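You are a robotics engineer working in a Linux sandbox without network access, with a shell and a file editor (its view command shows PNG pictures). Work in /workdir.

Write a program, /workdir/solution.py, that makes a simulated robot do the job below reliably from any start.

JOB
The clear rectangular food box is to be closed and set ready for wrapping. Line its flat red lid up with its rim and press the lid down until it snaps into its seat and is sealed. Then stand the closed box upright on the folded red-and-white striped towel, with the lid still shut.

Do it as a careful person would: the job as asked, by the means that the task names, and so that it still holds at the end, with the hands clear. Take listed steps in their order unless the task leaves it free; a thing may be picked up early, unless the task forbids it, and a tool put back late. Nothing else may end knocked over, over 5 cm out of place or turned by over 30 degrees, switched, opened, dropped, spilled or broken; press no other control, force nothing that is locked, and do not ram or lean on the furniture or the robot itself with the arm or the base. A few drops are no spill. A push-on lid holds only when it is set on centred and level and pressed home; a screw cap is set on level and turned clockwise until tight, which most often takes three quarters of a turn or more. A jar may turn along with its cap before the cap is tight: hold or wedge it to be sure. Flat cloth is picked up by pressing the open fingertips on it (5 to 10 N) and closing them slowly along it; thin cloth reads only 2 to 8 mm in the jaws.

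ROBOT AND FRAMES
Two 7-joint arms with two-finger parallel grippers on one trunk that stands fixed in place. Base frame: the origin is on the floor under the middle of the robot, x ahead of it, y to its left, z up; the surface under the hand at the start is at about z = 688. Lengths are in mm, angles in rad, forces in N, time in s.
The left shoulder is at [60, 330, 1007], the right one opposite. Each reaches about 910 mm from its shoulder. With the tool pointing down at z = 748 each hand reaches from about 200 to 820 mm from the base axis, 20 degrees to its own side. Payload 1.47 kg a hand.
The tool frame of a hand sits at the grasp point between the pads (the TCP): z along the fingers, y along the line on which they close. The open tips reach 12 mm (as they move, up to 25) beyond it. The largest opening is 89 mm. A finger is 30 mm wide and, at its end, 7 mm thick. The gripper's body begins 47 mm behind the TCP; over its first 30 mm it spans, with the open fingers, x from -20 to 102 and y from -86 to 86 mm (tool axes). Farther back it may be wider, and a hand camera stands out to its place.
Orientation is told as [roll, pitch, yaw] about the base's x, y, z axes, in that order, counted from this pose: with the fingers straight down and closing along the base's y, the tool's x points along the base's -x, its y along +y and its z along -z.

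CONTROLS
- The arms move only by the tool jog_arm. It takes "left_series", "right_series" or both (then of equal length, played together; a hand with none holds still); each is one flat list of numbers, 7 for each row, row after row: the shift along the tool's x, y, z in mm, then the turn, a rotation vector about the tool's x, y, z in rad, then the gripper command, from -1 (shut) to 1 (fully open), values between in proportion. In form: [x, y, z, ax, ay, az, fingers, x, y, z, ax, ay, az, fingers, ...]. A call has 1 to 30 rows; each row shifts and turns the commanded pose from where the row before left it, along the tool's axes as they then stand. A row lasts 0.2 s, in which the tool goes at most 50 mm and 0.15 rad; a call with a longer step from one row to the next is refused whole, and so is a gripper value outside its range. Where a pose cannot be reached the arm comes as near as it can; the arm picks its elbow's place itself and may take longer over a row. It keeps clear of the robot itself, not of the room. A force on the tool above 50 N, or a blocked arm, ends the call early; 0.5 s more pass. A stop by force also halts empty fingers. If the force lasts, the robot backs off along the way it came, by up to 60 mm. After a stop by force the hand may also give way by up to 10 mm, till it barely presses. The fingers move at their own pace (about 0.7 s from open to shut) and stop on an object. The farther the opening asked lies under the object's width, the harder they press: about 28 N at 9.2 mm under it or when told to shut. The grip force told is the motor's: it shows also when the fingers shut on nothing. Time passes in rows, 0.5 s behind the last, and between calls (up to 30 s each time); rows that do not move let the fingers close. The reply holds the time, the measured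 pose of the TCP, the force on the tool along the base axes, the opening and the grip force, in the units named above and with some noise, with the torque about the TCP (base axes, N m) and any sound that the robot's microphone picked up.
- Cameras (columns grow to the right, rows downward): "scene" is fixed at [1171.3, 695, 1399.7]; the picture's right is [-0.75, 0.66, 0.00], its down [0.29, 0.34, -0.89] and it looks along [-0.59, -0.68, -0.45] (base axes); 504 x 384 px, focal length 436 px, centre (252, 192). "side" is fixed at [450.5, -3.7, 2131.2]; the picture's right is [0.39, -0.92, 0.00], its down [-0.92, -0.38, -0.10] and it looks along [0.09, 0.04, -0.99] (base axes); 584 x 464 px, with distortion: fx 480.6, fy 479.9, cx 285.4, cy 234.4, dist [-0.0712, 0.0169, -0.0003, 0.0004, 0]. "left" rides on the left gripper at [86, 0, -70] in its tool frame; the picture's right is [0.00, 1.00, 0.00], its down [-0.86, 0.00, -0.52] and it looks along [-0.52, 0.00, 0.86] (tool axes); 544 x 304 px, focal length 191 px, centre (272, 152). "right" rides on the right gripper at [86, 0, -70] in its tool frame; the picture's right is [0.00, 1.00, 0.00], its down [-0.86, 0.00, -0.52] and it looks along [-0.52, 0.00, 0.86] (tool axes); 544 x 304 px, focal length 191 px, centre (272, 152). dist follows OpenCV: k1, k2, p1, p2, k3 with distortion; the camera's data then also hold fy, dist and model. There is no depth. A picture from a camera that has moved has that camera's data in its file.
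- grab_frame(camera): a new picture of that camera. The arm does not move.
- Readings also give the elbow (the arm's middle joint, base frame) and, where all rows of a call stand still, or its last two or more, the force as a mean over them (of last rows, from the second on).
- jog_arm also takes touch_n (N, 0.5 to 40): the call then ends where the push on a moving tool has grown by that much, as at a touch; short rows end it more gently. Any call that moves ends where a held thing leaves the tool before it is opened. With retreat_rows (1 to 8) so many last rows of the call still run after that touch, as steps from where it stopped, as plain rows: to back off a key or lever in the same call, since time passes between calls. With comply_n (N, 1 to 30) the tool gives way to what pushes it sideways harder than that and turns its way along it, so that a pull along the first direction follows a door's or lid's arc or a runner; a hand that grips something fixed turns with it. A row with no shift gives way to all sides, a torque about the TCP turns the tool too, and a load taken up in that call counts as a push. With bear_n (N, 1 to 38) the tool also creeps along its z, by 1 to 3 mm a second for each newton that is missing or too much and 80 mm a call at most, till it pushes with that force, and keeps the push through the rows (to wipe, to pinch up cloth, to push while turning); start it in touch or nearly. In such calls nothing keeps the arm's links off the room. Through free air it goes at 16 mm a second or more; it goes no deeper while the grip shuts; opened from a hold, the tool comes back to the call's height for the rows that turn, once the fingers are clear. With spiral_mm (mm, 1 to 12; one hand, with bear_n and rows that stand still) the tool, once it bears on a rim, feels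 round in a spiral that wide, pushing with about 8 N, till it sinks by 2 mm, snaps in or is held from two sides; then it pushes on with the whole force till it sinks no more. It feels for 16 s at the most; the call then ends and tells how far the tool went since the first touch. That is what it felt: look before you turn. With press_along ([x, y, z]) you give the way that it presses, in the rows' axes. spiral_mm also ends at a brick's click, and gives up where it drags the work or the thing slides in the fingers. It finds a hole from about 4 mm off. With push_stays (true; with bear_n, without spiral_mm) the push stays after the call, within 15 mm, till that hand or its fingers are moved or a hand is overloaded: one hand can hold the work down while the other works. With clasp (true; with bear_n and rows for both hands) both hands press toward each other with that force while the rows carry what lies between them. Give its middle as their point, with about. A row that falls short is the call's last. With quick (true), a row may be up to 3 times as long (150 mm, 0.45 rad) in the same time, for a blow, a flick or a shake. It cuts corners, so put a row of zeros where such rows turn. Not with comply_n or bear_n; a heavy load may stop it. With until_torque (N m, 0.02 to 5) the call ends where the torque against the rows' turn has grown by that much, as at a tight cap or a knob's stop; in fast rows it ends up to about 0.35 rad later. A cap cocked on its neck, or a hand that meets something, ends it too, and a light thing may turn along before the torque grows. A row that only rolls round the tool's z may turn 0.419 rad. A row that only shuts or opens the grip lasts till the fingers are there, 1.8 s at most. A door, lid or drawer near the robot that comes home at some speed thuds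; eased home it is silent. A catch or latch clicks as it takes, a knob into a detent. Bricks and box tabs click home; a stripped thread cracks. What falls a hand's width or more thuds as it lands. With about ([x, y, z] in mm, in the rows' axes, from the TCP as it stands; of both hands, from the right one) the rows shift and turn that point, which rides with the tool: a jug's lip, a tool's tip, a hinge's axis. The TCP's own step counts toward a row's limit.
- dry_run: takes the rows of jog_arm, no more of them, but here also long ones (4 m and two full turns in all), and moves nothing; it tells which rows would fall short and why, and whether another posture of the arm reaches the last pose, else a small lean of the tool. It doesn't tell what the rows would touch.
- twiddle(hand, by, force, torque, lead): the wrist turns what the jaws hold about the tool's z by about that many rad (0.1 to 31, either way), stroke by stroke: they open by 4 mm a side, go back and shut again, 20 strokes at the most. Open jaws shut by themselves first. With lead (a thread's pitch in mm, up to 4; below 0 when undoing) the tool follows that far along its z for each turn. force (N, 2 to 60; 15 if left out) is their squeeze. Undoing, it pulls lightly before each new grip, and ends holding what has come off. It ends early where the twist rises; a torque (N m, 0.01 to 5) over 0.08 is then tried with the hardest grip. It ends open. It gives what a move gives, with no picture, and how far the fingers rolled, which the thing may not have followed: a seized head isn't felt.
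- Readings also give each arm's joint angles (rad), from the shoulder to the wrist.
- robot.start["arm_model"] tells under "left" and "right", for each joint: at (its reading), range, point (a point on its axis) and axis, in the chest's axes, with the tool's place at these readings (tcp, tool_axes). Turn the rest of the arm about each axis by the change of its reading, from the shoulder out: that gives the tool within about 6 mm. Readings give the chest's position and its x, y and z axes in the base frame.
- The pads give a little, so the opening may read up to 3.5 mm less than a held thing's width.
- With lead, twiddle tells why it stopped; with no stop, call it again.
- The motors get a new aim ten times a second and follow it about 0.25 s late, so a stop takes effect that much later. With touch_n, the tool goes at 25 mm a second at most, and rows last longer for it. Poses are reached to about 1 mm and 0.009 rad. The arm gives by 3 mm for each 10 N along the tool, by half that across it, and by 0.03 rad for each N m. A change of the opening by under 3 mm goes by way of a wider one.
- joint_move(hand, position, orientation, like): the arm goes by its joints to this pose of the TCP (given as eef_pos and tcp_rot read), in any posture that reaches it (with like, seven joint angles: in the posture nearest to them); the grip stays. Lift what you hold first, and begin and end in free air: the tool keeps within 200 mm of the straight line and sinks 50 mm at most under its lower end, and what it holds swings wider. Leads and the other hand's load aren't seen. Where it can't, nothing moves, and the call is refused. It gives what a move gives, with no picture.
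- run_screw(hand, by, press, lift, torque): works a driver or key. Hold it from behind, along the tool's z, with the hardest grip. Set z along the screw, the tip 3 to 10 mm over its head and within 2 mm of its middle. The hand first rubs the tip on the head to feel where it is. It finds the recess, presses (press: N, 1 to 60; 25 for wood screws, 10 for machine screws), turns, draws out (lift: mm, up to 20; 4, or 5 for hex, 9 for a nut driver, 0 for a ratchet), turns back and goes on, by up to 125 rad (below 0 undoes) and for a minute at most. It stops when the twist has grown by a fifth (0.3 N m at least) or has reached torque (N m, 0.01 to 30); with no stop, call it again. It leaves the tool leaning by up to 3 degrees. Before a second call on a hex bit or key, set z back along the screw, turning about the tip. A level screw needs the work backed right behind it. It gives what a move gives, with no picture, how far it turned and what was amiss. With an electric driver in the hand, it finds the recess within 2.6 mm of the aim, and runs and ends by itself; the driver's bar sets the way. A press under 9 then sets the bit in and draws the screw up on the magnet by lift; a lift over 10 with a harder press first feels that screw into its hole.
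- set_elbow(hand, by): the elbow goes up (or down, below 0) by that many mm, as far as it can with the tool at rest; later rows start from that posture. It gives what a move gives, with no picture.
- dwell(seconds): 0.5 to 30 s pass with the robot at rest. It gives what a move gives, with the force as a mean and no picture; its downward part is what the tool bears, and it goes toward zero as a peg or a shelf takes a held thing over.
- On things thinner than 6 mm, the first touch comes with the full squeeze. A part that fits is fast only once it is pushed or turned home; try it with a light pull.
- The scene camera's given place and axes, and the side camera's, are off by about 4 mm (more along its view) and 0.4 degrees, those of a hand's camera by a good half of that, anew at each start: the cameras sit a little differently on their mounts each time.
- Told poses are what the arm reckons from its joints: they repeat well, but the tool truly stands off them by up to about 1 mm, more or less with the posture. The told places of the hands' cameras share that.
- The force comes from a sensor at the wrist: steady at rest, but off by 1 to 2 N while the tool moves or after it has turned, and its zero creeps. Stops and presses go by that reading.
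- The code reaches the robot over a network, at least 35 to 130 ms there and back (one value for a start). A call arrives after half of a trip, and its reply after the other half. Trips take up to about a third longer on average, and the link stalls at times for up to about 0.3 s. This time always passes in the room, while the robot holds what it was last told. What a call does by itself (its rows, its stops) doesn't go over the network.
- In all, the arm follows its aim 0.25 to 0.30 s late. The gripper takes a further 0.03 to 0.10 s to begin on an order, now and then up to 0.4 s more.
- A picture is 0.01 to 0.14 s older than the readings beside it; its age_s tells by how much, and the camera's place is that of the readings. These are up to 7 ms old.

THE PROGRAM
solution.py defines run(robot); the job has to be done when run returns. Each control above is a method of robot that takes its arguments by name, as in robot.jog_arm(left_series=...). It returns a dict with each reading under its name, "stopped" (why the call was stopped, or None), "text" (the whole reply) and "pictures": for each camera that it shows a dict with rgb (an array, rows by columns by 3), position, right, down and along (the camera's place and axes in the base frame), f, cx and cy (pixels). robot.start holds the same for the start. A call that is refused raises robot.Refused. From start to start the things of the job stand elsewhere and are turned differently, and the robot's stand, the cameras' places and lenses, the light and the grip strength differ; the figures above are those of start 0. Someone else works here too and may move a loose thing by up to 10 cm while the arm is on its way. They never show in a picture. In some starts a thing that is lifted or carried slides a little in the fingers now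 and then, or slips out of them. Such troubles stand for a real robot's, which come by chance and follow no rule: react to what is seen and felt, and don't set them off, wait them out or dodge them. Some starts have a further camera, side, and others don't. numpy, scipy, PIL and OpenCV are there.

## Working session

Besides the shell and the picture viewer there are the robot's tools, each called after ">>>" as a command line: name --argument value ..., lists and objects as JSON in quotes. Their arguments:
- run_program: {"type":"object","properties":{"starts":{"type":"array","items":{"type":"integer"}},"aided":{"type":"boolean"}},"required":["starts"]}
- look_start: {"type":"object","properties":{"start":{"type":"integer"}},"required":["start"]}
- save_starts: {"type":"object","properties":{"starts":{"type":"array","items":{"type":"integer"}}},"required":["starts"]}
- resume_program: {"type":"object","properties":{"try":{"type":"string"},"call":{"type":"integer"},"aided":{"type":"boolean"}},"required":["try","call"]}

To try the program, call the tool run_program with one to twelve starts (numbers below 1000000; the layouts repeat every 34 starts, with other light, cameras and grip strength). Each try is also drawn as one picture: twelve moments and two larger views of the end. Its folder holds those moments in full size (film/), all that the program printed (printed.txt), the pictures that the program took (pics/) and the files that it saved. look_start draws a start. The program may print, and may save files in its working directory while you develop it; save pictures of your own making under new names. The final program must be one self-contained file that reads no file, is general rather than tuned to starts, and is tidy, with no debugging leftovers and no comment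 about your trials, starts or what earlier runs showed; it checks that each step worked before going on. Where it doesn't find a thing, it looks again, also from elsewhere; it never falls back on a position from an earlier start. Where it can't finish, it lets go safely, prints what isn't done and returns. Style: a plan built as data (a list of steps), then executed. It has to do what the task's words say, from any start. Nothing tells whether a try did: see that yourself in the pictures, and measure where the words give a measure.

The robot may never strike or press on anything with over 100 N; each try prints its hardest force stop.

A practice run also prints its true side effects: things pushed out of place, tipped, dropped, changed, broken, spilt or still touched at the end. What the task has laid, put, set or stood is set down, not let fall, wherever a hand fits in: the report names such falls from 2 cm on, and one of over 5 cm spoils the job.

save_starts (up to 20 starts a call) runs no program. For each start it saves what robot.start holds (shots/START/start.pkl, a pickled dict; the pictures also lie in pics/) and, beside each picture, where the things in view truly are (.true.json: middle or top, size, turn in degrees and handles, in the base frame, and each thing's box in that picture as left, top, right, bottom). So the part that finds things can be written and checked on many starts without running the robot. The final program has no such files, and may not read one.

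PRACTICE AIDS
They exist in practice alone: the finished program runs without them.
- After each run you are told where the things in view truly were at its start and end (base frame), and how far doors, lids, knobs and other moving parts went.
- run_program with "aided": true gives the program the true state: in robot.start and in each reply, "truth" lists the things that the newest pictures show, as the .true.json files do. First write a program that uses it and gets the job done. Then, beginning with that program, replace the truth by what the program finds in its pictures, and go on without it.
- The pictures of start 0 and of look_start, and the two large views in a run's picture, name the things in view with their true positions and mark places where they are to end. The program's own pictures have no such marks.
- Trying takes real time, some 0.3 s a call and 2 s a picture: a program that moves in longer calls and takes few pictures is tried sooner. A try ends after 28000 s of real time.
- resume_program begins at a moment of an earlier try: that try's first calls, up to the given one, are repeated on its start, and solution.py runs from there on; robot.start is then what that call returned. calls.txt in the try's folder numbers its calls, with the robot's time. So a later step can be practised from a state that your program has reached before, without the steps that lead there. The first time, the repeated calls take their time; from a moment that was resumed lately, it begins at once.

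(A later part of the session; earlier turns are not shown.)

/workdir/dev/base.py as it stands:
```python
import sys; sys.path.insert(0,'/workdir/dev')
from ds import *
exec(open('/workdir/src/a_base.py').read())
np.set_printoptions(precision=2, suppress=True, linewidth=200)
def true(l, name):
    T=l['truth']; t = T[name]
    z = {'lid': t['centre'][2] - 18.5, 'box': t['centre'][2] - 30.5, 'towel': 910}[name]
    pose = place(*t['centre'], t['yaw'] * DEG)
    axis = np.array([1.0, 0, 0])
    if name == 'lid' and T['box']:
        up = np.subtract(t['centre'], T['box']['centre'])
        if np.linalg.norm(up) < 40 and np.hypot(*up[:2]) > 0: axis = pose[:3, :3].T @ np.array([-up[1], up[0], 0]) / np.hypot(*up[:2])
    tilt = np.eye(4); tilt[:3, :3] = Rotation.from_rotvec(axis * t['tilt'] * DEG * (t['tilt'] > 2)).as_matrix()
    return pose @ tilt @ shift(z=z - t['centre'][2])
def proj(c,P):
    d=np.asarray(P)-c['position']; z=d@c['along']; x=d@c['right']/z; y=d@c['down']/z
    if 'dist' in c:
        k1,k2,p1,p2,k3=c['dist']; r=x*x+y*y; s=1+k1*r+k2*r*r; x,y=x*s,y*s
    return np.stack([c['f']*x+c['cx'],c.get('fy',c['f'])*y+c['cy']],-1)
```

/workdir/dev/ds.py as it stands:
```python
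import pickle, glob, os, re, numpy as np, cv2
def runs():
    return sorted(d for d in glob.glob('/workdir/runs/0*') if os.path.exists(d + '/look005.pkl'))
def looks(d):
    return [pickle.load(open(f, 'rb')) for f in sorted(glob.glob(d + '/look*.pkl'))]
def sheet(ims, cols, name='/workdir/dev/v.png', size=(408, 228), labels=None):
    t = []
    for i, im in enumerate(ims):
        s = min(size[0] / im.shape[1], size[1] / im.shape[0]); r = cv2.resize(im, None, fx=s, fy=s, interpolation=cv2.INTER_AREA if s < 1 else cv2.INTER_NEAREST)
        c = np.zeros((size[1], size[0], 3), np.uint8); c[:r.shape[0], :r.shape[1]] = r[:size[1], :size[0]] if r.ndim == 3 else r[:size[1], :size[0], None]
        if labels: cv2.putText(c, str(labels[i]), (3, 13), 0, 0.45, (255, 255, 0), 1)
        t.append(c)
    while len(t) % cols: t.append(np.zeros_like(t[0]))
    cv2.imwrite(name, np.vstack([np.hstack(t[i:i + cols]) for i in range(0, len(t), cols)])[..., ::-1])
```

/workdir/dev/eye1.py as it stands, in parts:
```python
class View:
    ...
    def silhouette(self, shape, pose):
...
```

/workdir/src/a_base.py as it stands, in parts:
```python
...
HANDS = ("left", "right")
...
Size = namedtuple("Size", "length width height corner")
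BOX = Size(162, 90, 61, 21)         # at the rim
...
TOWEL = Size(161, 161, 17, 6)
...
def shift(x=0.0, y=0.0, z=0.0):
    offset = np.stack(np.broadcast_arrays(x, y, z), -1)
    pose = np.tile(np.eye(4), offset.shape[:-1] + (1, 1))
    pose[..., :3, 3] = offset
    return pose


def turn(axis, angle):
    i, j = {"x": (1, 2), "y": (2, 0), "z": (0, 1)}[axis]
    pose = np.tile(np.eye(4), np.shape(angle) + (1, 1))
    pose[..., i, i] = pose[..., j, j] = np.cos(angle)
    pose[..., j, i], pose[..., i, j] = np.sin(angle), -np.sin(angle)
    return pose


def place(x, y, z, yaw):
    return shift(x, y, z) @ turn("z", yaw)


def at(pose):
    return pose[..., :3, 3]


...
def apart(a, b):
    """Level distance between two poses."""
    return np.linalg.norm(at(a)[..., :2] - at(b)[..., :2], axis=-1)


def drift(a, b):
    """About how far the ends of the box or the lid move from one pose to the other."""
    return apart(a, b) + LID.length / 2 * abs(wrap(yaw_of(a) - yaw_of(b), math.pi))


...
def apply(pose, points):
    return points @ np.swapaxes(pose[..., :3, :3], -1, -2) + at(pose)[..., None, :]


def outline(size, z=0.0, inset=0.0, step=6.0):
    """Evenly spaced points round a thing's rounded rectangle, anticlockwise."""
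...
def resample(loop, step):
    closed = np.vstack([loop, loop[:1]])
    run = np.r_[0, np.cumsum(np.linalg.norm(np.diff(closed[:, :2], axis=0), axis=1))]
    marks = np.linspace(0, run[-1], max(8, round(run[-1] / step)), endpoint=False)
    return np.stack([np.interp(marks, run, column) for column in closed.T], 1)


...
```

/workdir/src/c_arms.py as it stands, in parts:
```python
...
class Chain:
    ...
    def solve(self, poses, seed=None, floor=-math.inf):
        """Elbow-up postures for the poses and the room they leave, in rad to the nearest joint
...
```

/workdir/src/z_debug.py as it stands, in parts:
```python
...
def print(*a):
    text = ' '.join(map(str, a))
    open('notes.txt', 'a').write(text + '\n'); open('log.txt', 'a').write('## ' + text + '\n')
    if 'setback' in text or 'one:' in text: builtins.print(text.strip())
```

View /workdir/dev/v.png

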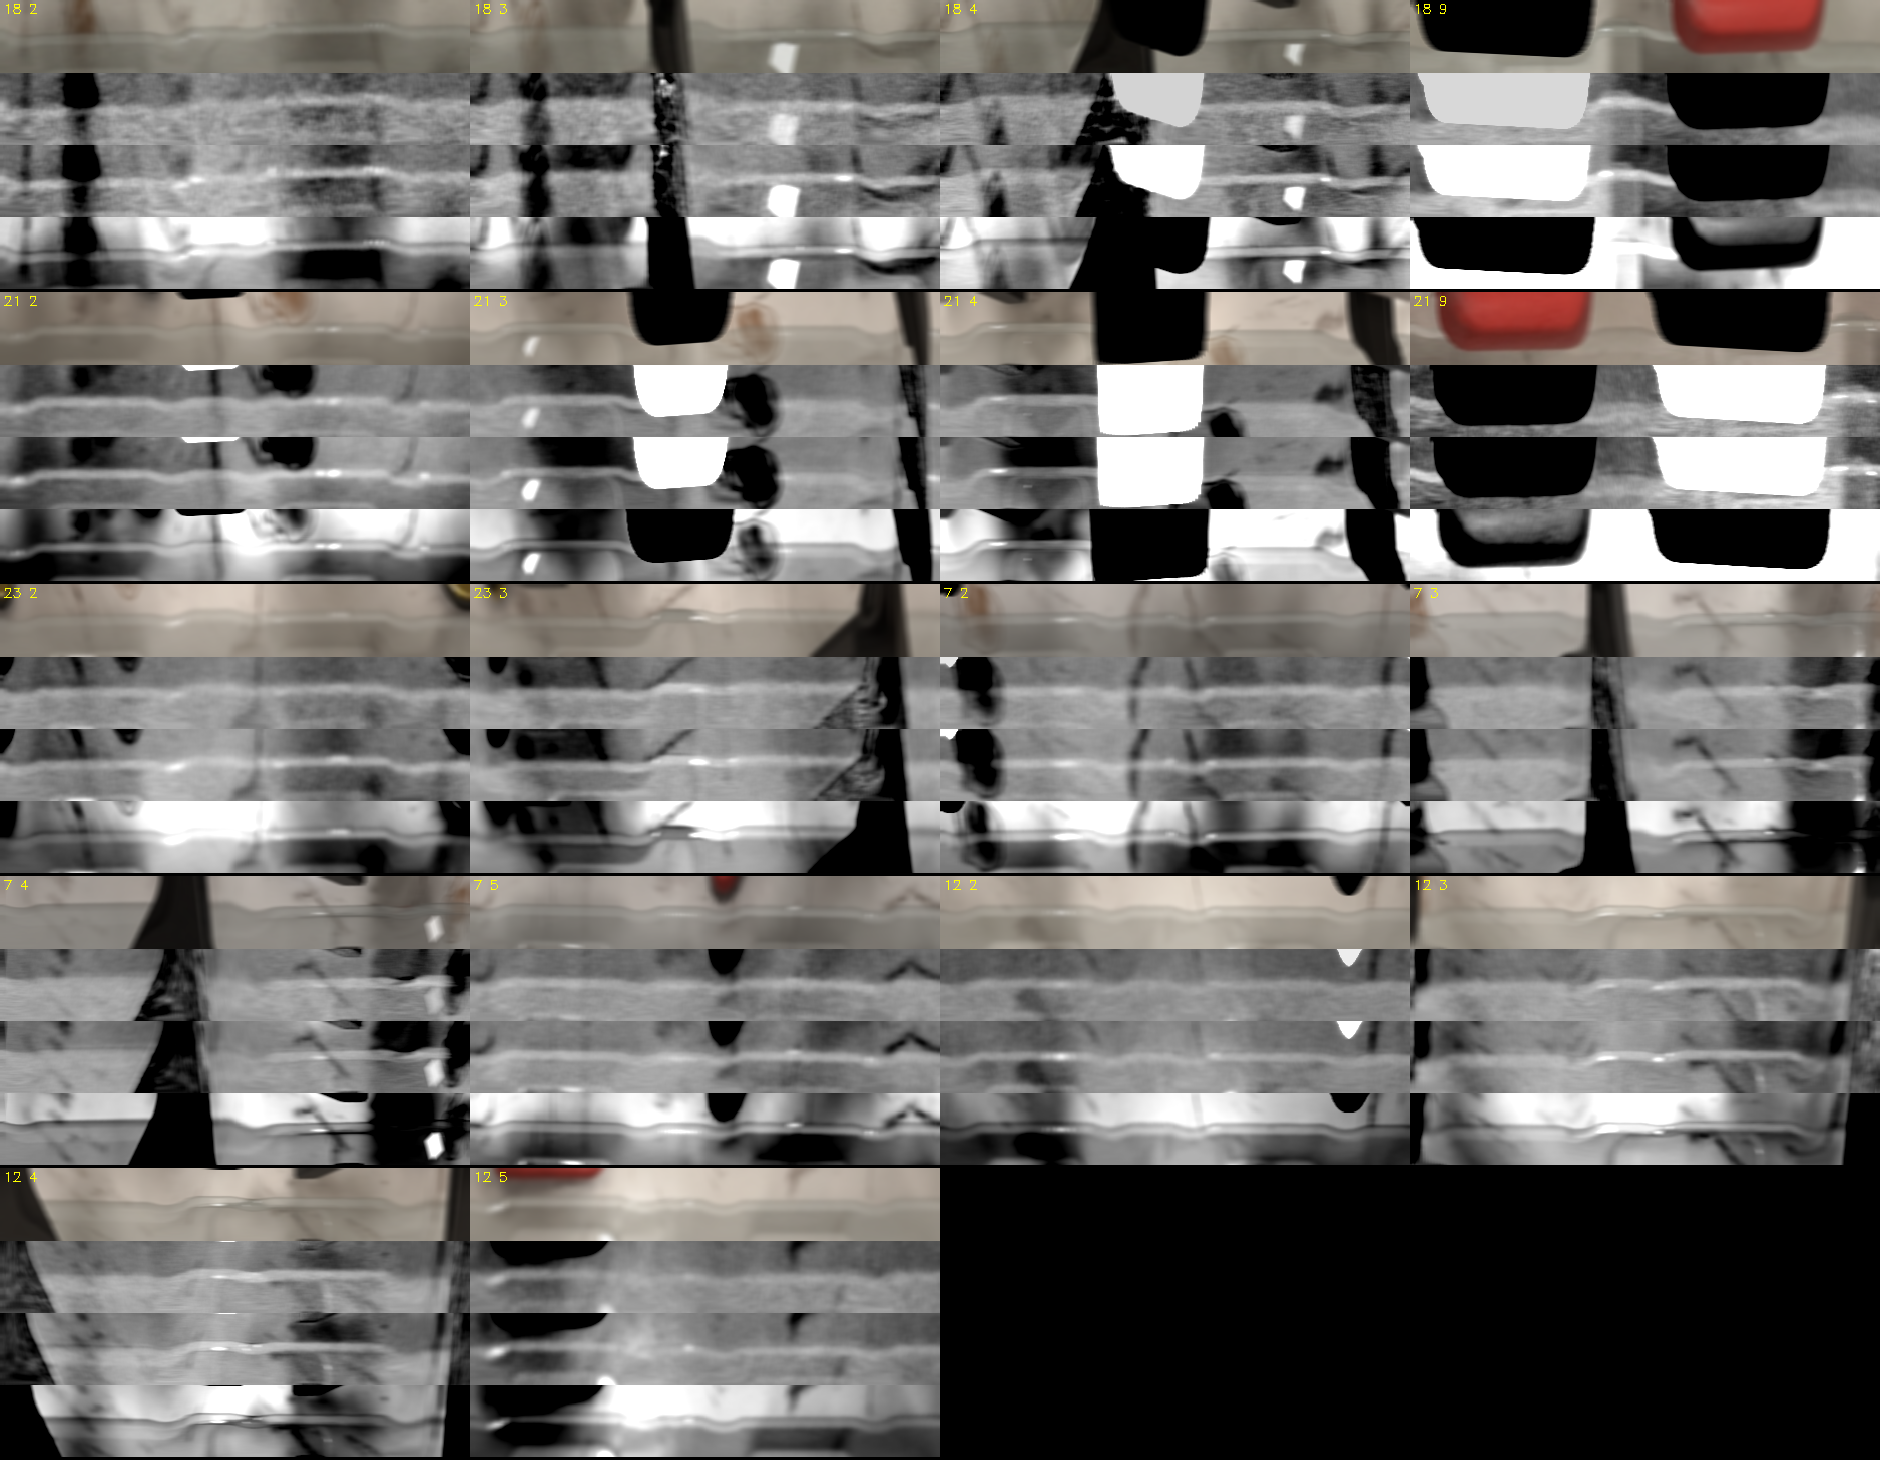

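```bash
cd /workdir && cat > src/b_eyes.py <<'E'
# ------------------------------------------------------------------------------------------ seeing

LID_HULL = np.vstack([outline(Size(168, 96, 0, 29.5), z, inset, 4)
                      for z, inset in ((8.5, 0), (25, 0), (26, 1.2), (26.7, 4.5), (27, 9))])
RIM = outline(Size(161, 89, 0, 26), BOX.height, 0, 4)
PADS = [np.array([[x, side * y, z] for x in (-14.5, 14.5) for y in (45, 51) for z in (-25, 11)]) for side in (-1, 1)]

# How a thing is looked for: the map that shows it, its outline and that outline's height, the
# tolerance (mm), and the widths of the patches to wipe from the map and of the gaps to fill in it.
Look = namedtuple("Look", "channel size level blur wipe fill")
LOOKS = {"lid": Look("red", Size(172, 100, 0, 30), 19, 8, 40, 0),
         "box": Look("cool", Size(163, 91, 0, 26), BOX.height, 4, 0, 0),
         "towel": Look("red", TOWEL, TOWEL.height - 3, 8, 0, 24)}


class View:
    """A picture's camera, and maps of it in which a thing stands about 1 above its surroundings:
    "red" for the lid and the towel, "cool" for the clear box's faint tint. NaN means unknown."""

    def __init__(self, picture, error, correction=0.0):
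        self.eye = np.array(picture["position"], float) + correction
        self.axes = np.array([picture[name] for name in ("right", "down", "along")], float)
        self.focal = np.array([picture["f"], picture.get("fy", picture["f"])])
        self.centre = np.array([picture["cx"], picture["cy"]]) - 0.5
        self.dist = picture.get("dist", np.zeros(5))
        self.error = error
        rgb = cv2.GaussianBlur(picture["rgb"].astype(np.float32), (0, 0), 0.6) + 1
        least, most = rgb.min(2), rgb.max(2)
        unclipped = most < 252
        white = np.median(rgb[unclipped & (least >= np.percentile(least[unclipped], 70))], 0)
        r, g, b = np.moveaxis(rgb * (white.mean() / white), 2, 0)
        cool = np.log(g * b / r ** 2) / 2
        pale = unclipped & (least > 0.35 * white.min()) & (np.abs(cool) < 0.16)
        self.maps = {"red": (((r - g - np.abs(g - b)) / (r + 25) - 0.06) / 0.24).clip(0, 1),
                     "cool": np.where(pale, cool / 0.03, np.float32(math.nan))}

    def project(self, points):
        x, y, depth = np.moveaxis((points - self.eye) @ self.axes.T, -1, 0)
        x, y = (np.where(depth > 20, value / depth.clip(20), 9) for value in (x, y))
        k1, k2, p1, p2, k3 = self.dist
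        rr = (x * x + y * y).clip(None, 4)
        scale = 1 + rr * (k1 + rr * (k2 + rr * k3))
        return self.centre + self.focal * np.stack([x * scale + 2 * p1 * x * y + p2 * (rr + 2 * x * x),
                                                    y * scale + 2 * p2 * x * y + p1 * (rr + 2 * y * y)], -1)

    def sample(self, channel, points):
        pixels = self.project(points).astype(np.float32)
        return cv2.remap(self.maps[channel], pixels, None, cv2.INTER_LINEAR, borderValue=math.nan)

    def hide(self, points):
        """Make unknown what lies behind these points' hull."""
        if ((points - self.eye) @ self.axes[2]).min() > 20:
            for values in self.maps.values():
                cv2.fillConvexPoly(values, cv2.convexHull(self.project(points).round().astype(np.int32)), math.nan)

    def edges(self, channel, hull, pose, reach):
        """Where the map falls off near a convex hull's silhouette. For those of its 100 points
        that have such an edge: the point in the hull's frame, the normal and the offset of the
        plane through the edge and the camera, and the size of a pixel there."""
        points = apply(pose, hull)
        if ((points - self.eye) @ self.axes[2]).min() < 20:
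            return np.empty((0, 8))
        pixels = self.project(points).astype(np.float32)
        loop = np.c_[pixels, points][cv2.convexHull(pixels, returnPoints=False)[:, 0]]
        points = resample(loop, cv2.arcLength(loop[:, :2].astype(np.float32), True) / 100)[:, 2:]
        normals = np.cross(np.roll(points, -1, 0) - np.roll(points, 1, 0), points - self.eye)
        normals /= np.linalg.norm(normals, axis=1, keepdims=True)
        pixel = np.linalg.norm(points - self.eye, axis=1) / self.focal[0]
        offsets = np.outer(np.maximum(max(reach / 12, 0.7), 0.6 * pixel), np.arange(-15, 16))
        profile = self.sample(channel, points[:, None] + offsets[..., None] * normals[:, None])
        profile = (np.roll(profile, 1, 0) + profile + np.roll(profile, -1, 0)) / 3
        fall = np.nan_to_num(sum(profile[:, 3 - k:28 - k] - profile[:, 3 + k:28 + k] for k in (1, 2, 3)) / 3)
        offsets = offsets[:, 3:-3]
        pick = np.arange(len(points)), (fall / (1 + (offsets / (reach + 2 * pixel[:, None])) ** 2)).argmax(1)
        marks = np.c_[apply(np.linalg.inv(pose), points), normals, (points * normals).sum(1) + offsets[pick], pixel]
        return marks[fall[pick] > 0.4]


def fit(views, channel, hulls, start, spread, reaches):
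    """The pose near `start` that lays the hulls' silhouettes on the edges in the views, and the
    share of them that then fits in each view. `spread` is how far the pose may be off along and
    about the base's axes. Each camera may also be off, by its error."""
    pose, slips = start.copy(), np.zeros((len(views), 3))
    errors = [view.error * math.hypot(1, np.linalg.norm(at(start) - view.eye) / 500) for view in views]
    stiffness = np.r_[spread, np.repeat(errors, 3)] ** -2.0
    for reach in reaches:
        marks = [np.vstack([view.edges(channel, hull, shift(*slip) @ pose, reach) for hull in hulls])
                 for view, slip in zip(views, slips)]
        owner = np.repeat(np.eye(len(views)), [len(part) for part in marks], 0)
        points, normals, levels, pixel = np.split(np.vstack(marks), [3, 6, 7], 1)
        noise = np.hypot(0.6, 0.5 * pixel[:, 0])
        for scale in np.hypot(noise, reach / np.array([[2], [4], [6]])):
            arms = points @ pose[:3, :3].T
            miss = levels[:, 0] - (normals * (arms + at(pose) + owner @ slips)).sum(1)
            slopes = np.c_[normals, np.cross(arms, normals), np.repeat(owner, 3, 1) * np.tile(normals, len(views))]
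            pulls = slopes.T * (0.5 * scale / (scale ** 2 + miss ** 2)) ** 2
            turned = Rotation.from_matrix(pose[:3, :3] @ start[:3, :3].T).as_rotvec()
            gone = np.r_[at(pose) - at(start), turned, slips.ravel()]
            step = np.linalg.solve(pulls @ slopes + np.diag(stiffness), pulls @ miss - stiffness * gone)
            pose[:3, 3] += step[:3]
            pose[:3, :3] = Rotation.from_rotvec(step[3:6]).as_matrix() @ pose[:3, :3]
            slips += step[6:].reshape(-1, 3)
    return pose, (np.abs(miss) < 2 * noise) @ owner / 100 / len(hulls)


def search(views, look, centre, radius):
    """The level pose, at the centre's height and within `radius` of it, whose outline agrees best
    with the slopes of the views' maps; and its score, which is 1 for a full match in one view."""
    cell = look.blur
    margin = math.ceil(math.hypot(*look.size[:2]) / 2 / cell) + 1
    ticks = np.arange(-margin - radius // cell, margin + radius // cell + 1) * cell
    plane = centre + np.stack(np.broadcast_arrays(ticks, ticks[:, None], look.level), -1)
    field = np.zeros((2,) + plane.shape[:2], np.float32)
    for view in views:
        values = view.sample(look.channel, plane)
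        known = np.float32(np.isfinite(values))
        values = np.nan_to_num(values)
        for operation, width in ((cv2.MORPH_OPEN, look.wipe), (cv2.MORPH_CLOSE, look.fill)):
            values = cv2.morphologyEx(values, operation, np.ones((width // cell | 1,) * 2))
        values, weight = (cv2.GaussianBlur(part, (0, 0), 1) for part in (values * known, known))
        slope = np.array(np.gradient(values / weight.clip(0.01))[::-1]) * (weight > 0.8)
        field += slope / np.maximum(0.15, np.hypot(*slope))
    ring = outline(look.size, step=cell / 2)
    inward = (np.roll(ring, -1, 0) - np.roll(ring, 1, 0)) @ turn("z", -math.pi / 2)[:3, :3]
    inward /= np.linalg.norm(inward, axis=1, keepdims=True) * len(ring)
    matches = []
    for yaw in np.linspace(0, math.pi, 180 // cell, endpoint=False):
        kernels = np.zeros((2, 2 * margin + 1, 2 * margin + 1), np.float32)
        x, y = (apply(turn("z", yaw), ring)[:, :2] / cell + margin).round().astype(int).T
        np.add.at(kernels, (slice(None), y, x), apply(turn("z", yaw), inward)[:, :2].T)
        scores = sum(cv2.matchTemplate(part, kernel, cv2.TM_CCORR) for part, kernel in zip(field, kernels))
        _, score, _, (x, y) = cv2.minMaxLoc(scores)
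        matches.append((score, *centre + [ticks[x + margin], ticks[y + margin], 0], yaw))
    score, *where = max(matches)
    return place(*where), score
E
cat > dev/t2.py <<'E'
exec(open('/workdir/dev/base.py').read()); exec(open('/workdir/src/b_eyes.py').read())
import time
for d in runs():
    l=pickle.load(open(d+'/look001.pkl','rb')); out=os.path.basename(d).ljust(12)
    for skip in ('','side'):
        V=[View(p,2 if c in HANDS else 4) for c,p in l['pics'].items() if c!=skip]
        t=time.time()
        pose,s=max((search(V,LOOKS['lid'],np.array([500,0,z]),800) for z in range(600,1101,25)),key=lambda m:m[1])
        t1=time.time()-t
        lid,q=fit(V,'red',[LID_HULL],pose,[100,100,50,0.02,0.02,0.5],(16,8,4))
        T=true(l,'lid'); out+=' | lid %.2f z%d e%.1f dz%.1f q%.1f'%(s,pose[2,3],drift(lid,T),lid[2,3]-910,q.sum())
        for v in V: v.hide(apply(lid,LID_HULL*[1.1,1.1,1]))
        c=np.array([500,0,lid[2,3]])
        tw,s=search(V,LOOKS['towel'],c,800); T=true(l,'towel'); out+=' tow %.2f e%.0f'%(s,apart(tw,T))
        t=time.time(); b,s=search(V,LOOKS['box'],c,800); t2=time.time()-t; T=true(l,'box'); out+=' box %.2f e%.0f'%(s,drift(b,T))
        for v in V: v.hide(np.vstack([apply(T,RIM),apply(T,RIM*[1,1,0])]))
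        b,s=search(V,LOOKS['box'],c,800); out+=' next %.2f'%s
    print(out,'%.1f %.1f'%(t1,t2),flush=True)
E
python dev/t2.py
```

```text
021_start3   | lid 2.79 z925 e1.7 dz6.3 q2.8 tow 2.11 e9 box 1.06 e10 next 1.05 | lid 1.85 z925 e1.8 dz6.1 q1.9 tow 1.36 e4 box 1.05 e1263 next 1.05 0.9 0.2
022_start0   | lid 3.74 z900 e2.3 dz0.8 q3.9 tow 2.94 e12 box 2.41 e8 next 0.91 | lid 2.76 z900 e2.6 dz0.2 q2.9 tow 2.08 e12 box 1.81 e8 next 0.81 1.0 0.2
022_start3   | lid 2.79 z925 e1.5 dz6.4 q2.9 tow 2.11 e4 box 1.05 e10 next 1.02 | lid 1.85 z925 e1.6 dz6.2 q1.9 tow 1.36 e4 box 0.83 e1226 next 0.83 1.0 0.2
023_start0   | lid 3.74 z900 e2.3 dz0.8 q3.9 tow 2.94 e12 box 2.41 e8 next 0.91 | lid 2.76 z900 e2.6 dz0.2 q2.9 tow 2.08 e12 box 1.81 e8 next 0.81 1.0 0.2
023_start18  | lid 3.62 z900 e2.6 dz3.4 q3.7 tow 3.11 e7 box 1.13 e13 next 0.93 | lid 2.64 z900 e3.0 dz3.5 q2.7 tow 2.30 e7 box 0.83 e583 next 0.83 1.0 0.3
023_start3   | lid 2.79 z925 e1.7 dz6.3 q2.8 tow 2.11 e4 box 1.06 e10 next 1.04 | lid 1.85 z925 e1.8 dz6.1 q1.9 tow 1.36 e4 box 1.04 e1263 next 1.04 1.0 0.2
024_start1   | lid 3.56 z900 e3.8 dz2.5 q3.7 tow 2.94 e8 box 2.34 e12 next 0.85 | lid 2.63 z900 e3.7 dz1.6 q2.8 tow 2.11 e11 box 1.68 e10 next 0.71 0.9 0.2
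024_start10  | lid 3.57 z900 e1.7 dz3.1 q3.9 tow 2.98 e6 box 1.71 e5 next 0.98 | lid 2.58 z900 e1.7 dz2.6 q2.9 tow 2.29 e6 box 1.16 e26 next 0.87 0.9 0.2
024_start11  | lid 2.79 z925 e2.6 dz2.2 q3.0 tow 2.18 e2 box 2.19 e5 next 1.45 | lid 1.81 z925 e2.2 dz-0.8 q2.1 tow 1.59 e2 box 1.61 e5 next 0.77 0.9 0.2
024_start12  | lid 3.72 z900 e4.4 dz0.3 q3.8 tow 2.65 e5 box 2.10 e2 next 1.14 | lid 2.74 z900 e4.5 dz0.3 q2.8 tow 1.75 e5 box 1.39 e8 next 0.83 0.9 0.2
024_start13  | lid 3.55 z900 e1.8 dz7.5 q3.8 tow 2.84 e3 box 2.39 e6 next 0.91 | lid 2.56 z900 e1.8 dz7.4 q2.8 tow 1.99 e9 box 1.61 e6 next 0.77 1.0 0.2
024_start2   | lid 3.65 z900 e2.1 dz-0.8 q3.8 tow 3.02 e8 box 2.12 e6 next 1.09 | lid 2.71 z900 e2.3 dz-1.9 q2.9 tow 2.12 e8 box 1.50 e9 next 0.97 0.9 0.2
024_start4   | lid 2.61 z900 e2.4 dz2.1 q3.1 tow 1.66 e9 box 1.87 e5 next 1.40 | lid 1.62 z900 e2.9 dz-0.0 q2.1 tow 1.30 e18 box 1.23 e11 next 0.90 0.9 0.2
024_start5   | lid 3.60 z900 e2.0 dz1.7 q3.9 tow 3.19 e3 box 1.85 e5 next 1.06 | lid 2.62 z900 e2.4 dz1.0 q2.8 tow 2.29 e3 box 1.12 e5 next 0.85 0.9 0.2
024_start6   | lid 3.74 z900 e2.4 dz-2.3 q3.7 tow 3.30 e4 box 1.81 e7 next 0.94 | lid 2.75 z900 e2.2 dz-3.2 q2.7 tow 2.52 e8 box 1.41 e19 next 0.80 1.1 0.3
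024_start8   | lid 3.66 z900 e1.6 dz1.1 q3.8 tow 3.51 e10 box 2.55 e5 next 1.00 | lid 2.70 z900 e1.5 dz0.3 q2.8 tow 2.59 e10 box 1.80 e9 next 0.80 1.0 0.3
028_start11  | lid 2.78 z925 e2.3 dz2.9 q2.9 tow 2.16 e2 box 2.15 e6 next 1.45 | lid 1.82 z900 e1.1 dz0.0 q2.0 tow 1.53 e2 box 1.64 e5 next 0.80 1.2 0.2
028_start13  | lid 3.52 z900 e1.2 dz7.8 q3.7 tow 2.80 e3 box 2.55 e6 next 1.08 | lid 2.54 z900 e1.0 dz7.5 q2.7 tow 1.97 e9 box 1.77 e6 next 0.87 1.1 0.2
028_start14  | lid 3.66 z900 e2.4 dz2.5 q3.8 tow 3.21 e7 box 1.67 e10 next 1.05 | lid 2.70 z900 e2.5 dz1.8 q2.8 tow 2.28 e7 box 1.14 e8 next 0.81 1.0 0.2
028_start15  | lid 3.58 z925 e1.0 dz4.9 q3.8 tow 3.23 e7 box 1.88 e5 next 0.87 | lid 2.65 z925 e1.3 dz4.3 q2.8 tow 2.37 e7 box 1.26 e39 next 0.75 1.1 0.2
028_start16  | lid 3.49 z900 e4.0 dz2.8 q3.7 tow 3.09 e7 box 1.89 e23 next 1.03 | lid 2.51 z900 e4.1 dz2.0 q2.7 tow 2.22 e7 box 1.44 e19 next 0.77 1.4 0.3
028_start17  | lid 3.50 z900 e0.8 dz0.6 q3.9 tow 2.99 e11 box 2.00 e10 next 0.94 | lid 2.53 z900 e1.9 dz0.1 q2.9 tow 2.12 e4 box 1.53 e17 next 0.85 1.2 0.3
028_start19  | lid 3.54 z900 e2.2 dz2.6 q3.8 tow 3.20 e1 box 2.50 e10 next 0.97 | lid 2.55 z900 e2.3 dz2.2 q2.8 tow 2.27 e1 box 1.72 e10 next 0.84 1.1 0.3
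028_start7   | lid 3.64 z900 e3.4 dz-0.1 q3.8 tow 3.14 e6 box 1.76 e7 next 0.93 | lid 2.66 z900 e3.5 dz-0.5 q2.7 tow 2.46 e14 box 1.18 e21 next 0.88 1.1 0.3
028_start9   | lid 3.78 z900 e2.0 dz1.3 q3.9 tow 3.02 e5 box 1.60 e6 next 0.94 | lid 2.79 z900 e2.5 dz0.4 q2.9 tow 2.33 e13 box 1.36 e23 next 0.90 1.2 0.3
```

```bash
cd /workdir && cat > dev/s8.py <<'E'
exec(open('/workdir/dev/base.py').read()); exec(open('/workdir/src/b_eyes.py').read())
ims=[];lab=[]
def col(a,lo,hi):
    im=cv2.applyColorMap(np.uint8(np.clip((np.nan_to_num(a)-lo)/(hi-lo),0,1)*255),cv2.COLORMAP_JET)[...,::-1].copy(); im[~np.isfinite(a)]=0; return im
for n in sys.argv[1:]:
    l=pickle.load(open('/workdir/runs/'+n+'/look001.pkl','rb'))
    V={c:View(p,2) for c,p in l['pics'].items()}
    T=true(l,'box')
    for c,v in V.items():
        ims.append(l['pics'][c]['rgb']);lab.append(n+c)
    for c,v in V.items():
        im=col(cv2.GaussianBlur(v.maps['cool'],(0,0),0.7),-2,2)
        for u in v.project(apply(T,RIM[::6])): cv2.circle(im,tuple(np.int32(u)),0,(255,255,255),-1)
        ims.append(im);lab.append('')
sheet(ims,4,labels=lab,size=(490,300))
E
python dev/s8.py 021_start3 023_start18 028_start15
```

```text
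(no output)
```

View /workdir/dev/v.png

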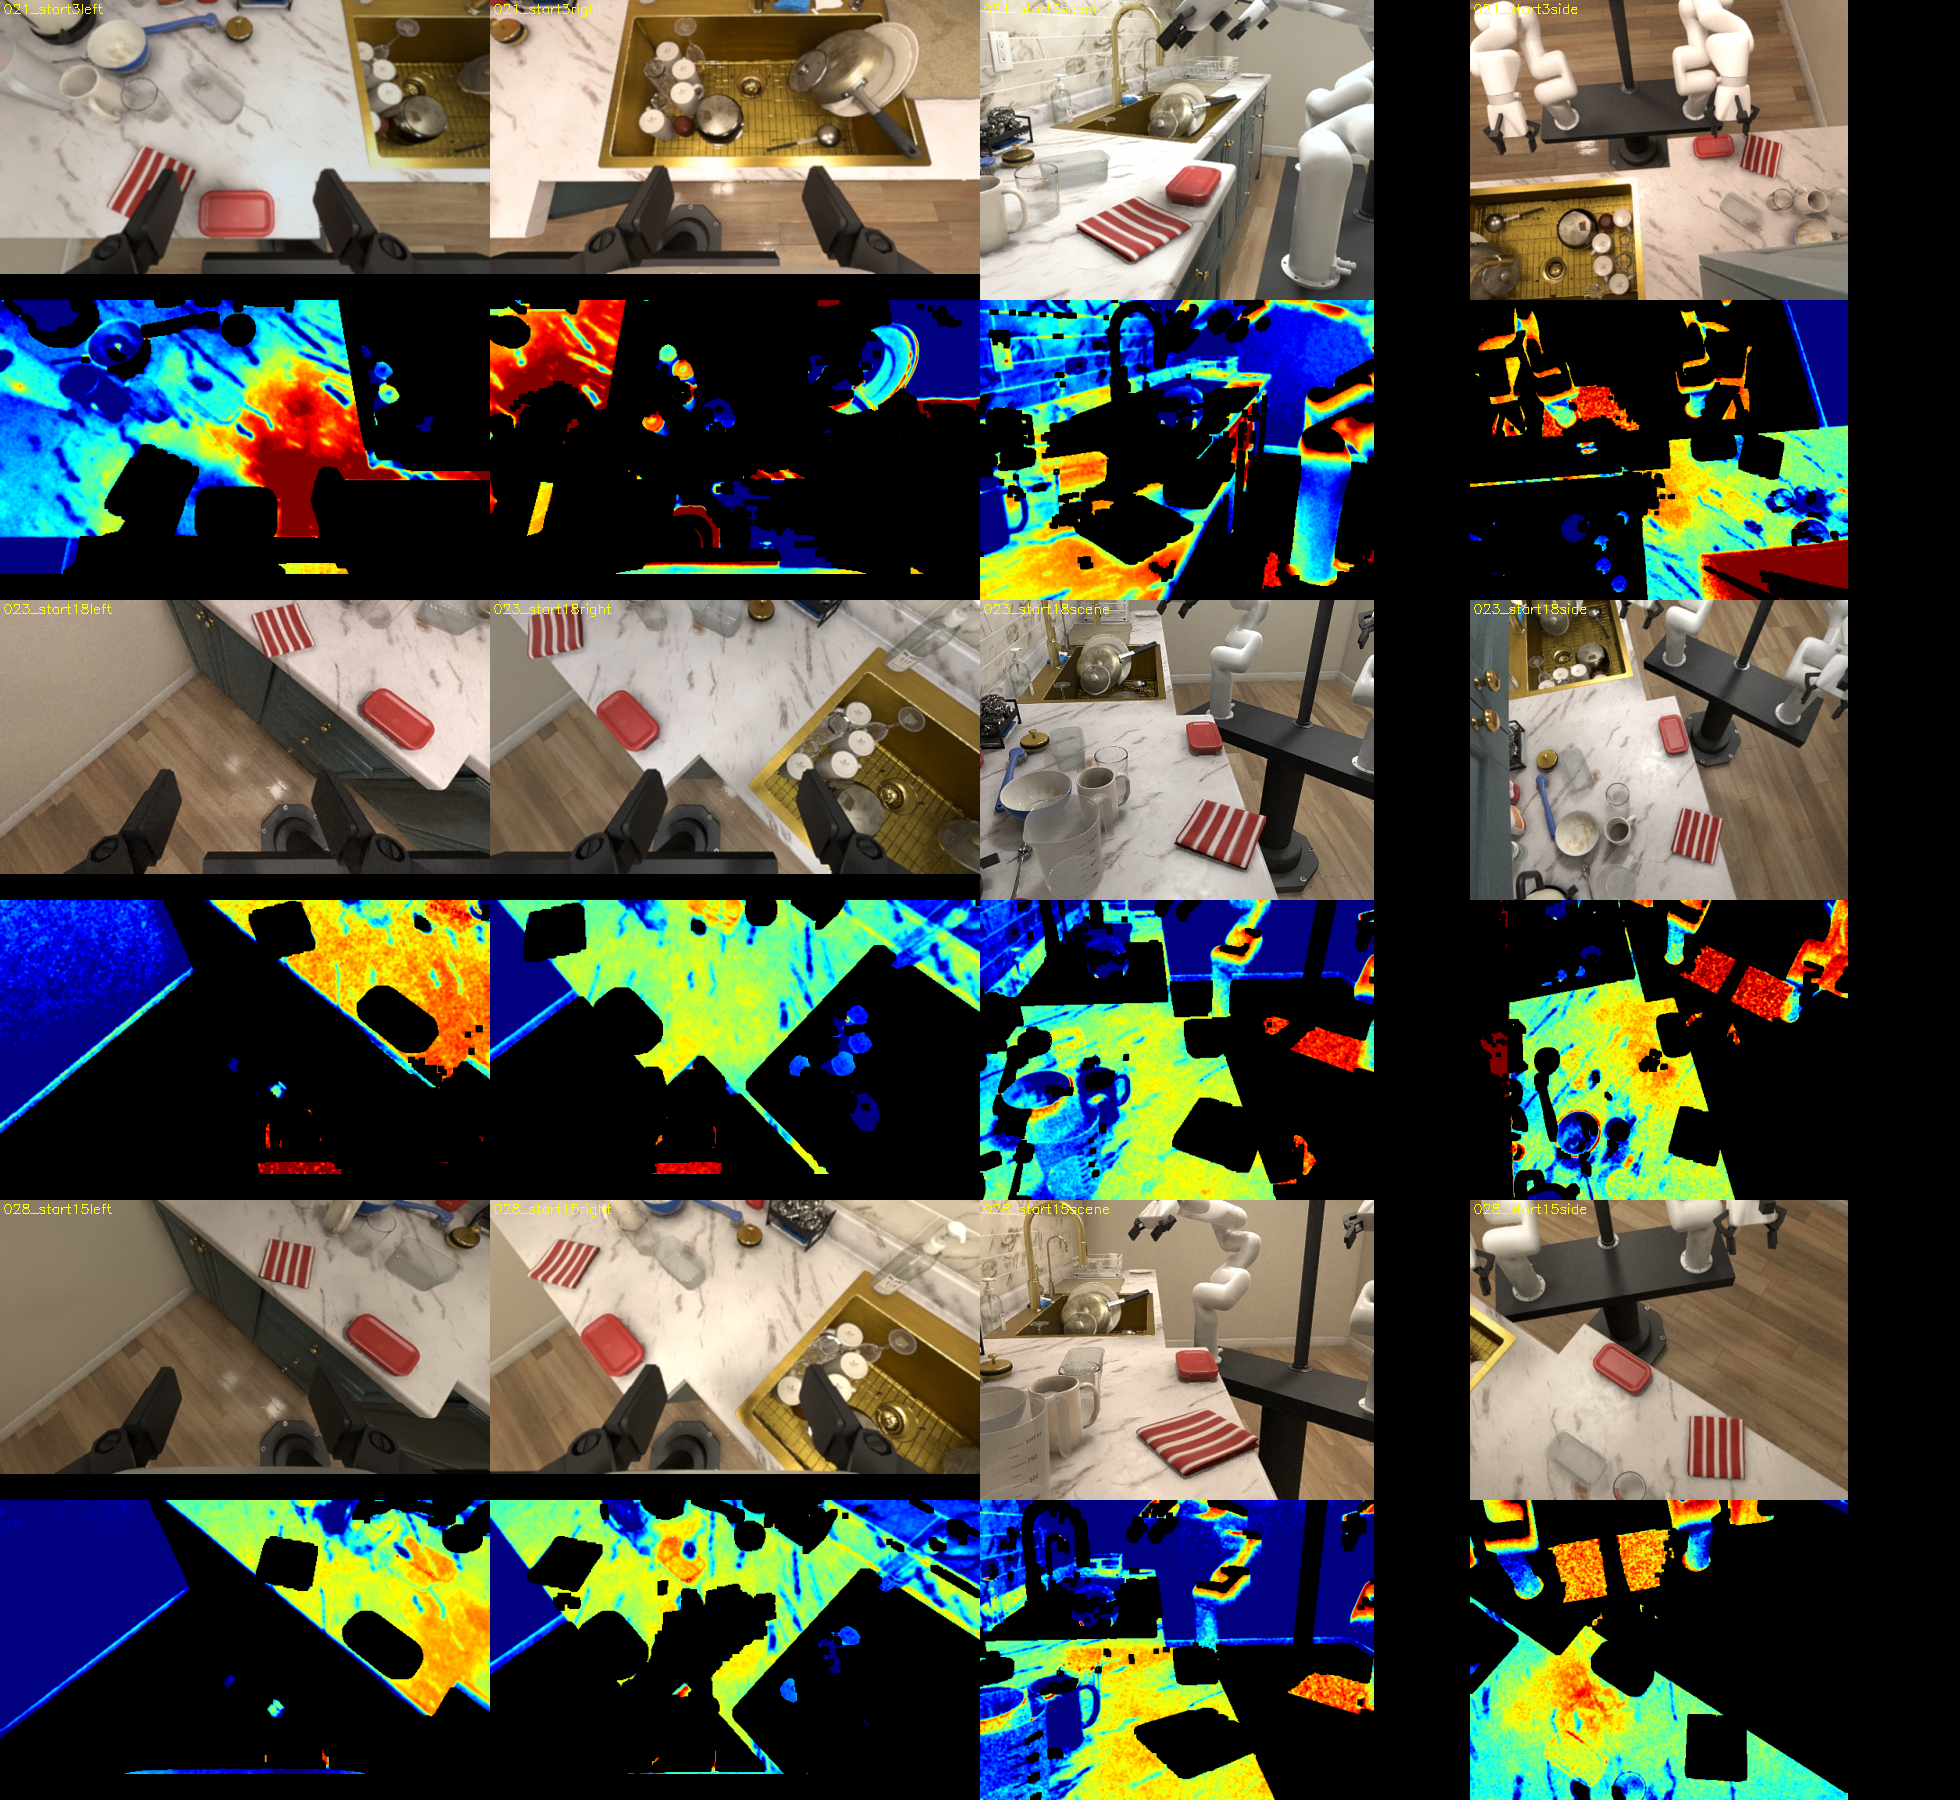

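```bash
cd /workdir && cat > dev/t3.py <<'E'
exec(open('/workdir/dev/base.py').read()); exec(open('/workdir/src/b_eyes.py').read())
rng=np.random.default_rng(0)
S={};N={}
for d in runs():
  for i in (1,2,3,5):
    l=pickle.load(open(d+'/look%03d.pkl'%i,'rb'))
    if l['what'] not in('box','survey'): continue
    T=true(l,'box')
    for c,p in l['pics'].items():
        v=View(p,2); rgb=cv2.GaussianBlur(p['rgb'].astype(np.float32),(0,0),0.8)+1
        L=np.log(rgb); L[~np.isfinite(v.maps['cool'])]=np.nan; v.maps['L']=L
        hull=np.vstack([RIM,outline(BOX,0,10,4)])
        def diffs(T):
            P=apply(T,hull); px=v.project(P).astype(np.float32); loop=np.c_[px,P][cv2.convexHull(px,returnPoints=False)[:,0]]
            P=resample(loop,cv2.arcLength(loop[:,:2].astype(np.float32),True)/60)[:,2:]
            n=np.cross(np.roll(P,-1,0)-np.roll(P,1,0),P-v.eye); n/=np.linalg.norm(n,axis=1,keepdims=True)
            o=np.array([-10,-8,-6,-4,4,6,8,10]); pr=v.sample('L',P[:,None]+o[None,:,None]*n[:,None])
            D=pr[:,:4].mean(1)-pr[:,4:].mean(1); return D[np.isfinite(D).all(1)]
        if (apply(T,hull)-v.eye)@v.axes[2] .T is None: continue
        key=('far' if i==1 or c not in HANDS else 'near')
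        try:
            S.setdefault(key,[]).append(diffs(T))
            for k in range(4):
                a=rng.uniform(0,6.3); N.setdefault(key,[]).append(diffs(shift(150*math.cos(a),150*math.sin(a),0)@T))
        except Exception as e: pass
for key in S:
    s=np.vstack(S[key]); n=np.vstack(N[key]); print(key,len(s),'median',np.median(s,0)*100)
    C=np.cov(n.T)
    for _ in range(10):
        m=np.einsum('ij,jk,ik->i',n,np.linalg.inv(C),n); w=4/(1+m); C=(n.T*w)@n/len(n)
    w=np.linalg.solve(C,np.median(s,0)); w/=np.abs(w).max(); print(' lda',w,w.sum())
    for w in (w,[-1,1,0],[-1,.5,.5],[-.5,1,-.5],[-1,.95,0],[-1,.9,0],[-1,.8,0],[-1,.7,0],[-1,1,-.1],[-1,1,-.2],[-1,1,-.3],[-.8,1,-.3],[-.9,1,-.2],[-1,.5,0],[-1,0,0]):
        a=s@w;b=n@w; c=np.median(a); print('  ',np.round(w,2),'step %.3f'%c,'sig %.2f noise rms %.2f'%(np.clip(a/c,-1,1).mean(),np.sqrt((np.clip(b/c,-1,1)**2).mean())), 'ratio %.2f'%(np.clip(a/c,-1,1).mean()/np.sqrt((np.clip(b/c,-1,1)**2).mean())), 'worst views', np.percentile([np.clip(x@w/c,-1,1).mean() for x in S[key] if len(x)>25],[2,10,50]))
E
python dev/t3.py
```

```text
far 12802 median [-16.47 -15.04 -15.66]
 lda [-1.    0.66  0.2 ] -0.14137789942578305
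   [-1.    0.66  0.2 ] step 0.035 sig 0.78 noise rms 0.31 ratio 2.54 worst views [0.32 0.47 0.85]
   [-1  1  0] step 0.014 sig 0.68 noise rms 0.52 ratio 1.31 worst views [0.18 0.39 0.71]
   [-1.   0.5  0.5] step 0.010 sig 0.50 noise rms 0.63 ratio 0.80 worst views [-0.08  0.14  0.56]
   [-0.5  1.  -0.5] step 0.010 sig 0.74 noise rms 0.43 ratio 1.73 worst views [0.27 0.47 0.8 ]
   [-1.    0.95  0.  ] step 0.022 sig 0.77 noise rms 0.35 ratio 2.19 worst views [0.28 0.49 0.83]
   [-1.   0.9  0. ] step 0.030 sig 0.78 noise rms 0.30 ratio 2.58 worst views [0.31 0.47 0.86]
   [-1.   0.8  0. ] step 0.044 sig 0.76 noise rms 0.33 ratio 2.35 worst views [0.28 0.43 0.82]
   [-1.   0.7  0. ] step 0.059 sig 0.74 noise rms 0.36 ratio 2.08 worst views [0.23 0.4  0.8 ]
   [-1.   1.  -0.1] step 0.030 sig 0.78 noise rms 0.30 ratio 2.59 worst views [0.3  0.47 0.86]
   [-1.   1.  -0.2] step 0.045 sig 0.76 noise rms 0.33 ratio 2.28 worst views [0.29 0.43 0.82]
   [-1.   1.  -0.3] step 0.061 sig 0.73 noise rms 0.37 ratio 2.00 worst views [0.21 0.39 0.79]
   [-0.8  1.  -0.3] step 0.028 sig 0.77 noise rms 0.32 ratio 2.45 worst views [0.32 0.47 0.85]
   [-0.9  1.  -0.2] step 0.029 sig 0.78 noise rms 0.31 ratio 2.56 worst views [0.31 0.48 0.86]
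   [-1.   0.5  0. ] step 0.089 sig 0.71 noise rms 0.39 ratio 1.81 worst views [0.16 0.35 0.76]
   [-1  0  0] step 0.165 sig 0.69 noise rms 0.43 ratio 1.60 worst views [0.09 0.35 0.73]
near 3942 median [-17.07 -15.4  -15.94]
 lda [-1.    0.63  0.24] -0.13232510676706735
   [-1.    0.63  0.24] step 0.037 sig 0.88 noise rms 0.22 ratio 4.04 worst views [0.47 0.73 0.93]
   [-1  1  0] step 0.019 sig 0.75 noise rms 0.40 ratio 1.90 worst views [0.14 0.5  0.82]
   [-1.   0.5  0.5] step 0.016 sig 0.66 noise rms 0.47 ratio 1.40 worst views [0.07 0.31 0.73]
   [-0.5  1.  -0.5] step 0.011 sig 0.85 noise rms 0.31 ratio 2.71 worst views [0.47 0.66 0.89]
   [-1.    0.95  0.  ] step 0.026 sig 0.86 noise rms 0.26 ratio 3.23 worst views [0.34 0.69 0.92]
   [-1.   0.9  0. ] step 0.033 sig 0.88 noise rms 0.21 ratio 4.11 worst views [0.47 0.73 0.93]
   [-1.   0.8  0. ] step 0.048 sig 0.86 noise rms 0.24 ratio 3.58 worst views [0.57 0.73 0.9 ]
   [-1.   0.7  0. ] step 0.063 sig 0.83 noise rms 0.28 ratio 2.96 worst views [0.58 0.73 0.86]
   [-1.   1.  -0.1] step 0.034 sig 0.88 noise rms 0.21 ratio 4.15 worst views [0.49 0.72 0.93]
   [-1.   1.  -0.2] step 0.049 sig 0.86 noise rms 0.25 ratio 3.44 worst views [0.59 0.74 0.89]
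   [-1.   1.  -0.3] step 0.065 sig 0.83 noise rms 0.29 ratio 2.82 worst views [0.55 0.7  0.85]
   [-0.8  1.  -0.3] step 0.031 sig 0.87 noise rms 0.22 ratio 3.92 worst views [0.58 0.74 0.92]
   [-0.9  1.  -0.2] step 0.032 sig 0.88 noise rms 0.21 ratio 4.12 worst views [0.54 0.71 0.92]
   [-1.   0.5  0. ] step 0.094 sig 0.80 noise rms 0.33 ratio 2.41 worst views [0.5  0.65 0.82]
   [-1  0  0] step 0.171 sig 0.76 noise rms 0.37 ratio 2.04 worst views [0.41 0.6  0.79]
```

```bash
cd /workdir && python - <<'E'
s=open('src/b_eyes.py').read()
old=s[s.index("        cool = np.log("):s.index("    def project")]
new='''        green = np.where(unclipped, np.log(g / r), 0)
        pale = (least > 0.35 * white.min()) & (np.abs(green) < 0.13) & (np.abs(np.log(b / g)) < 0.2)
        self.maps = {"red": (((r - g - np.abs(g - b)) / (r + 25) - 0.06) / 0.24).clip(0, 1),
                     "tint": np.where(pale, (green - 0.12 * np.log(g)) / 0.034, np.float32(math.nan))}

'''
s=s.replace(old,new).replace('"cool"','"tint"')
open('src/b_eyes.py','w').write(s)
E
sed -i "s/'cool'/'tint'/; s/,-2,2)/,-20.5,-16.5)/" dev/s8.py; sed -i "s/for z in range(600,1101,25)/for z in (900,925)/" dev/t2.py; python dev/t2.py | sed 's/lid [^|]*box/box/g'; python dev/s8.py 021_start3 023_start18 028_start15
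```

```text
021_start3   | box 1.31 e13 next 1.16 | box 1.11 e869 next 1.11 0.1 0.2
022_start0   | box 2.61 e8 next 0.91 | box 1.73 e9 next 0.89 0.1 0.3
022_start3   | box 1.30 e13 next 1.02 | box 1.08 e15 next 1.04 0.1 0.3
023_start0   | box 2.61 e8 next 0.91 | box 1.73 e9 next 0.89 0.1 0.3
023_start18  | box 1.17 e20 next 0.95 | box 0.71 e48 next 0.67 0.1 0.3
023_start3   | box 1.31 e13 next 1.16 | box 1.11 e869 next 1.11 0.1 0.3
024_start1   | box 1.79 e19 next 0.97 | box 1.25 e35 next 0.75 0.1 0.2
024_start10  | box 1.59 e6 next 0.99 | box 0.92 e62 next 0.88 0.1 0.2
024_start11  | box 2.06 e7 next 1.19 | box 1.40 e11 next 0.80 0.1 0.3
024_start12  | box 2.03 e12 next 1.08 | box 1.09 e12 next 0.92 0.1 0.2
024_start13  | box 2.13 e10 next 0.95 | box 1.14 e10 next 0.77 0.1 0.2
024_start2   | box 1.70 e6 next 0.88 | box 0.98 e18 next 0.86 0.1 0.2
024_start4   | box 1.77 e9 next 1.12 | box 1.08 e14 next 0.93 0.1 0.3
024_start5   | box 2.11 e8 next 0.93 | box 1.25 e8 next 0.86 0.1 0.2
024_start6   | box 1.82 e10 next 0.87 | box 1.07 e11 next 0.80 0.1 0.2
024_start8   | box 1.79 e9 next 0.72 | box 1.18 e13 next 0.72 0.1 0.2
028_start11  | box 2.03 e5 next 1.20 | box 1.40 e8 next 0.79 0.1 0.2
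028_start13  | box 2.24 e10 next 1.37 | box 1.26 e10 next 1.04 0.1 0.2
028_start14  | box 2.16 e8 next 1.04 | box 1.27 e8 next 0.78 0.1 0.2
028_start15  | box 2.48 e7 next 0.80 | box 1.77 e10 next 0.78 0.1 0.2
028_start16  | box 1.44 e15 next 1.11 | box 0.87 e419 next 0.87 0.1 0.3
028_start17  | box 1.67 e13 next 1.13 | box 1.15 e14 next 0.88 0.1 0.2
028_start19  | box 2.18 e16 next 0.93 | box 1.23 e16 next 0.75 0.1 0.3
028_start7   | box 1.61 e6 next 1.25 | box 1.03 e301 next 1.03 0.1 0.2
028_start9   | box 1.61 e6 next 0.99 | box 1.08 e163 next 0.89 0.1 0.3
```

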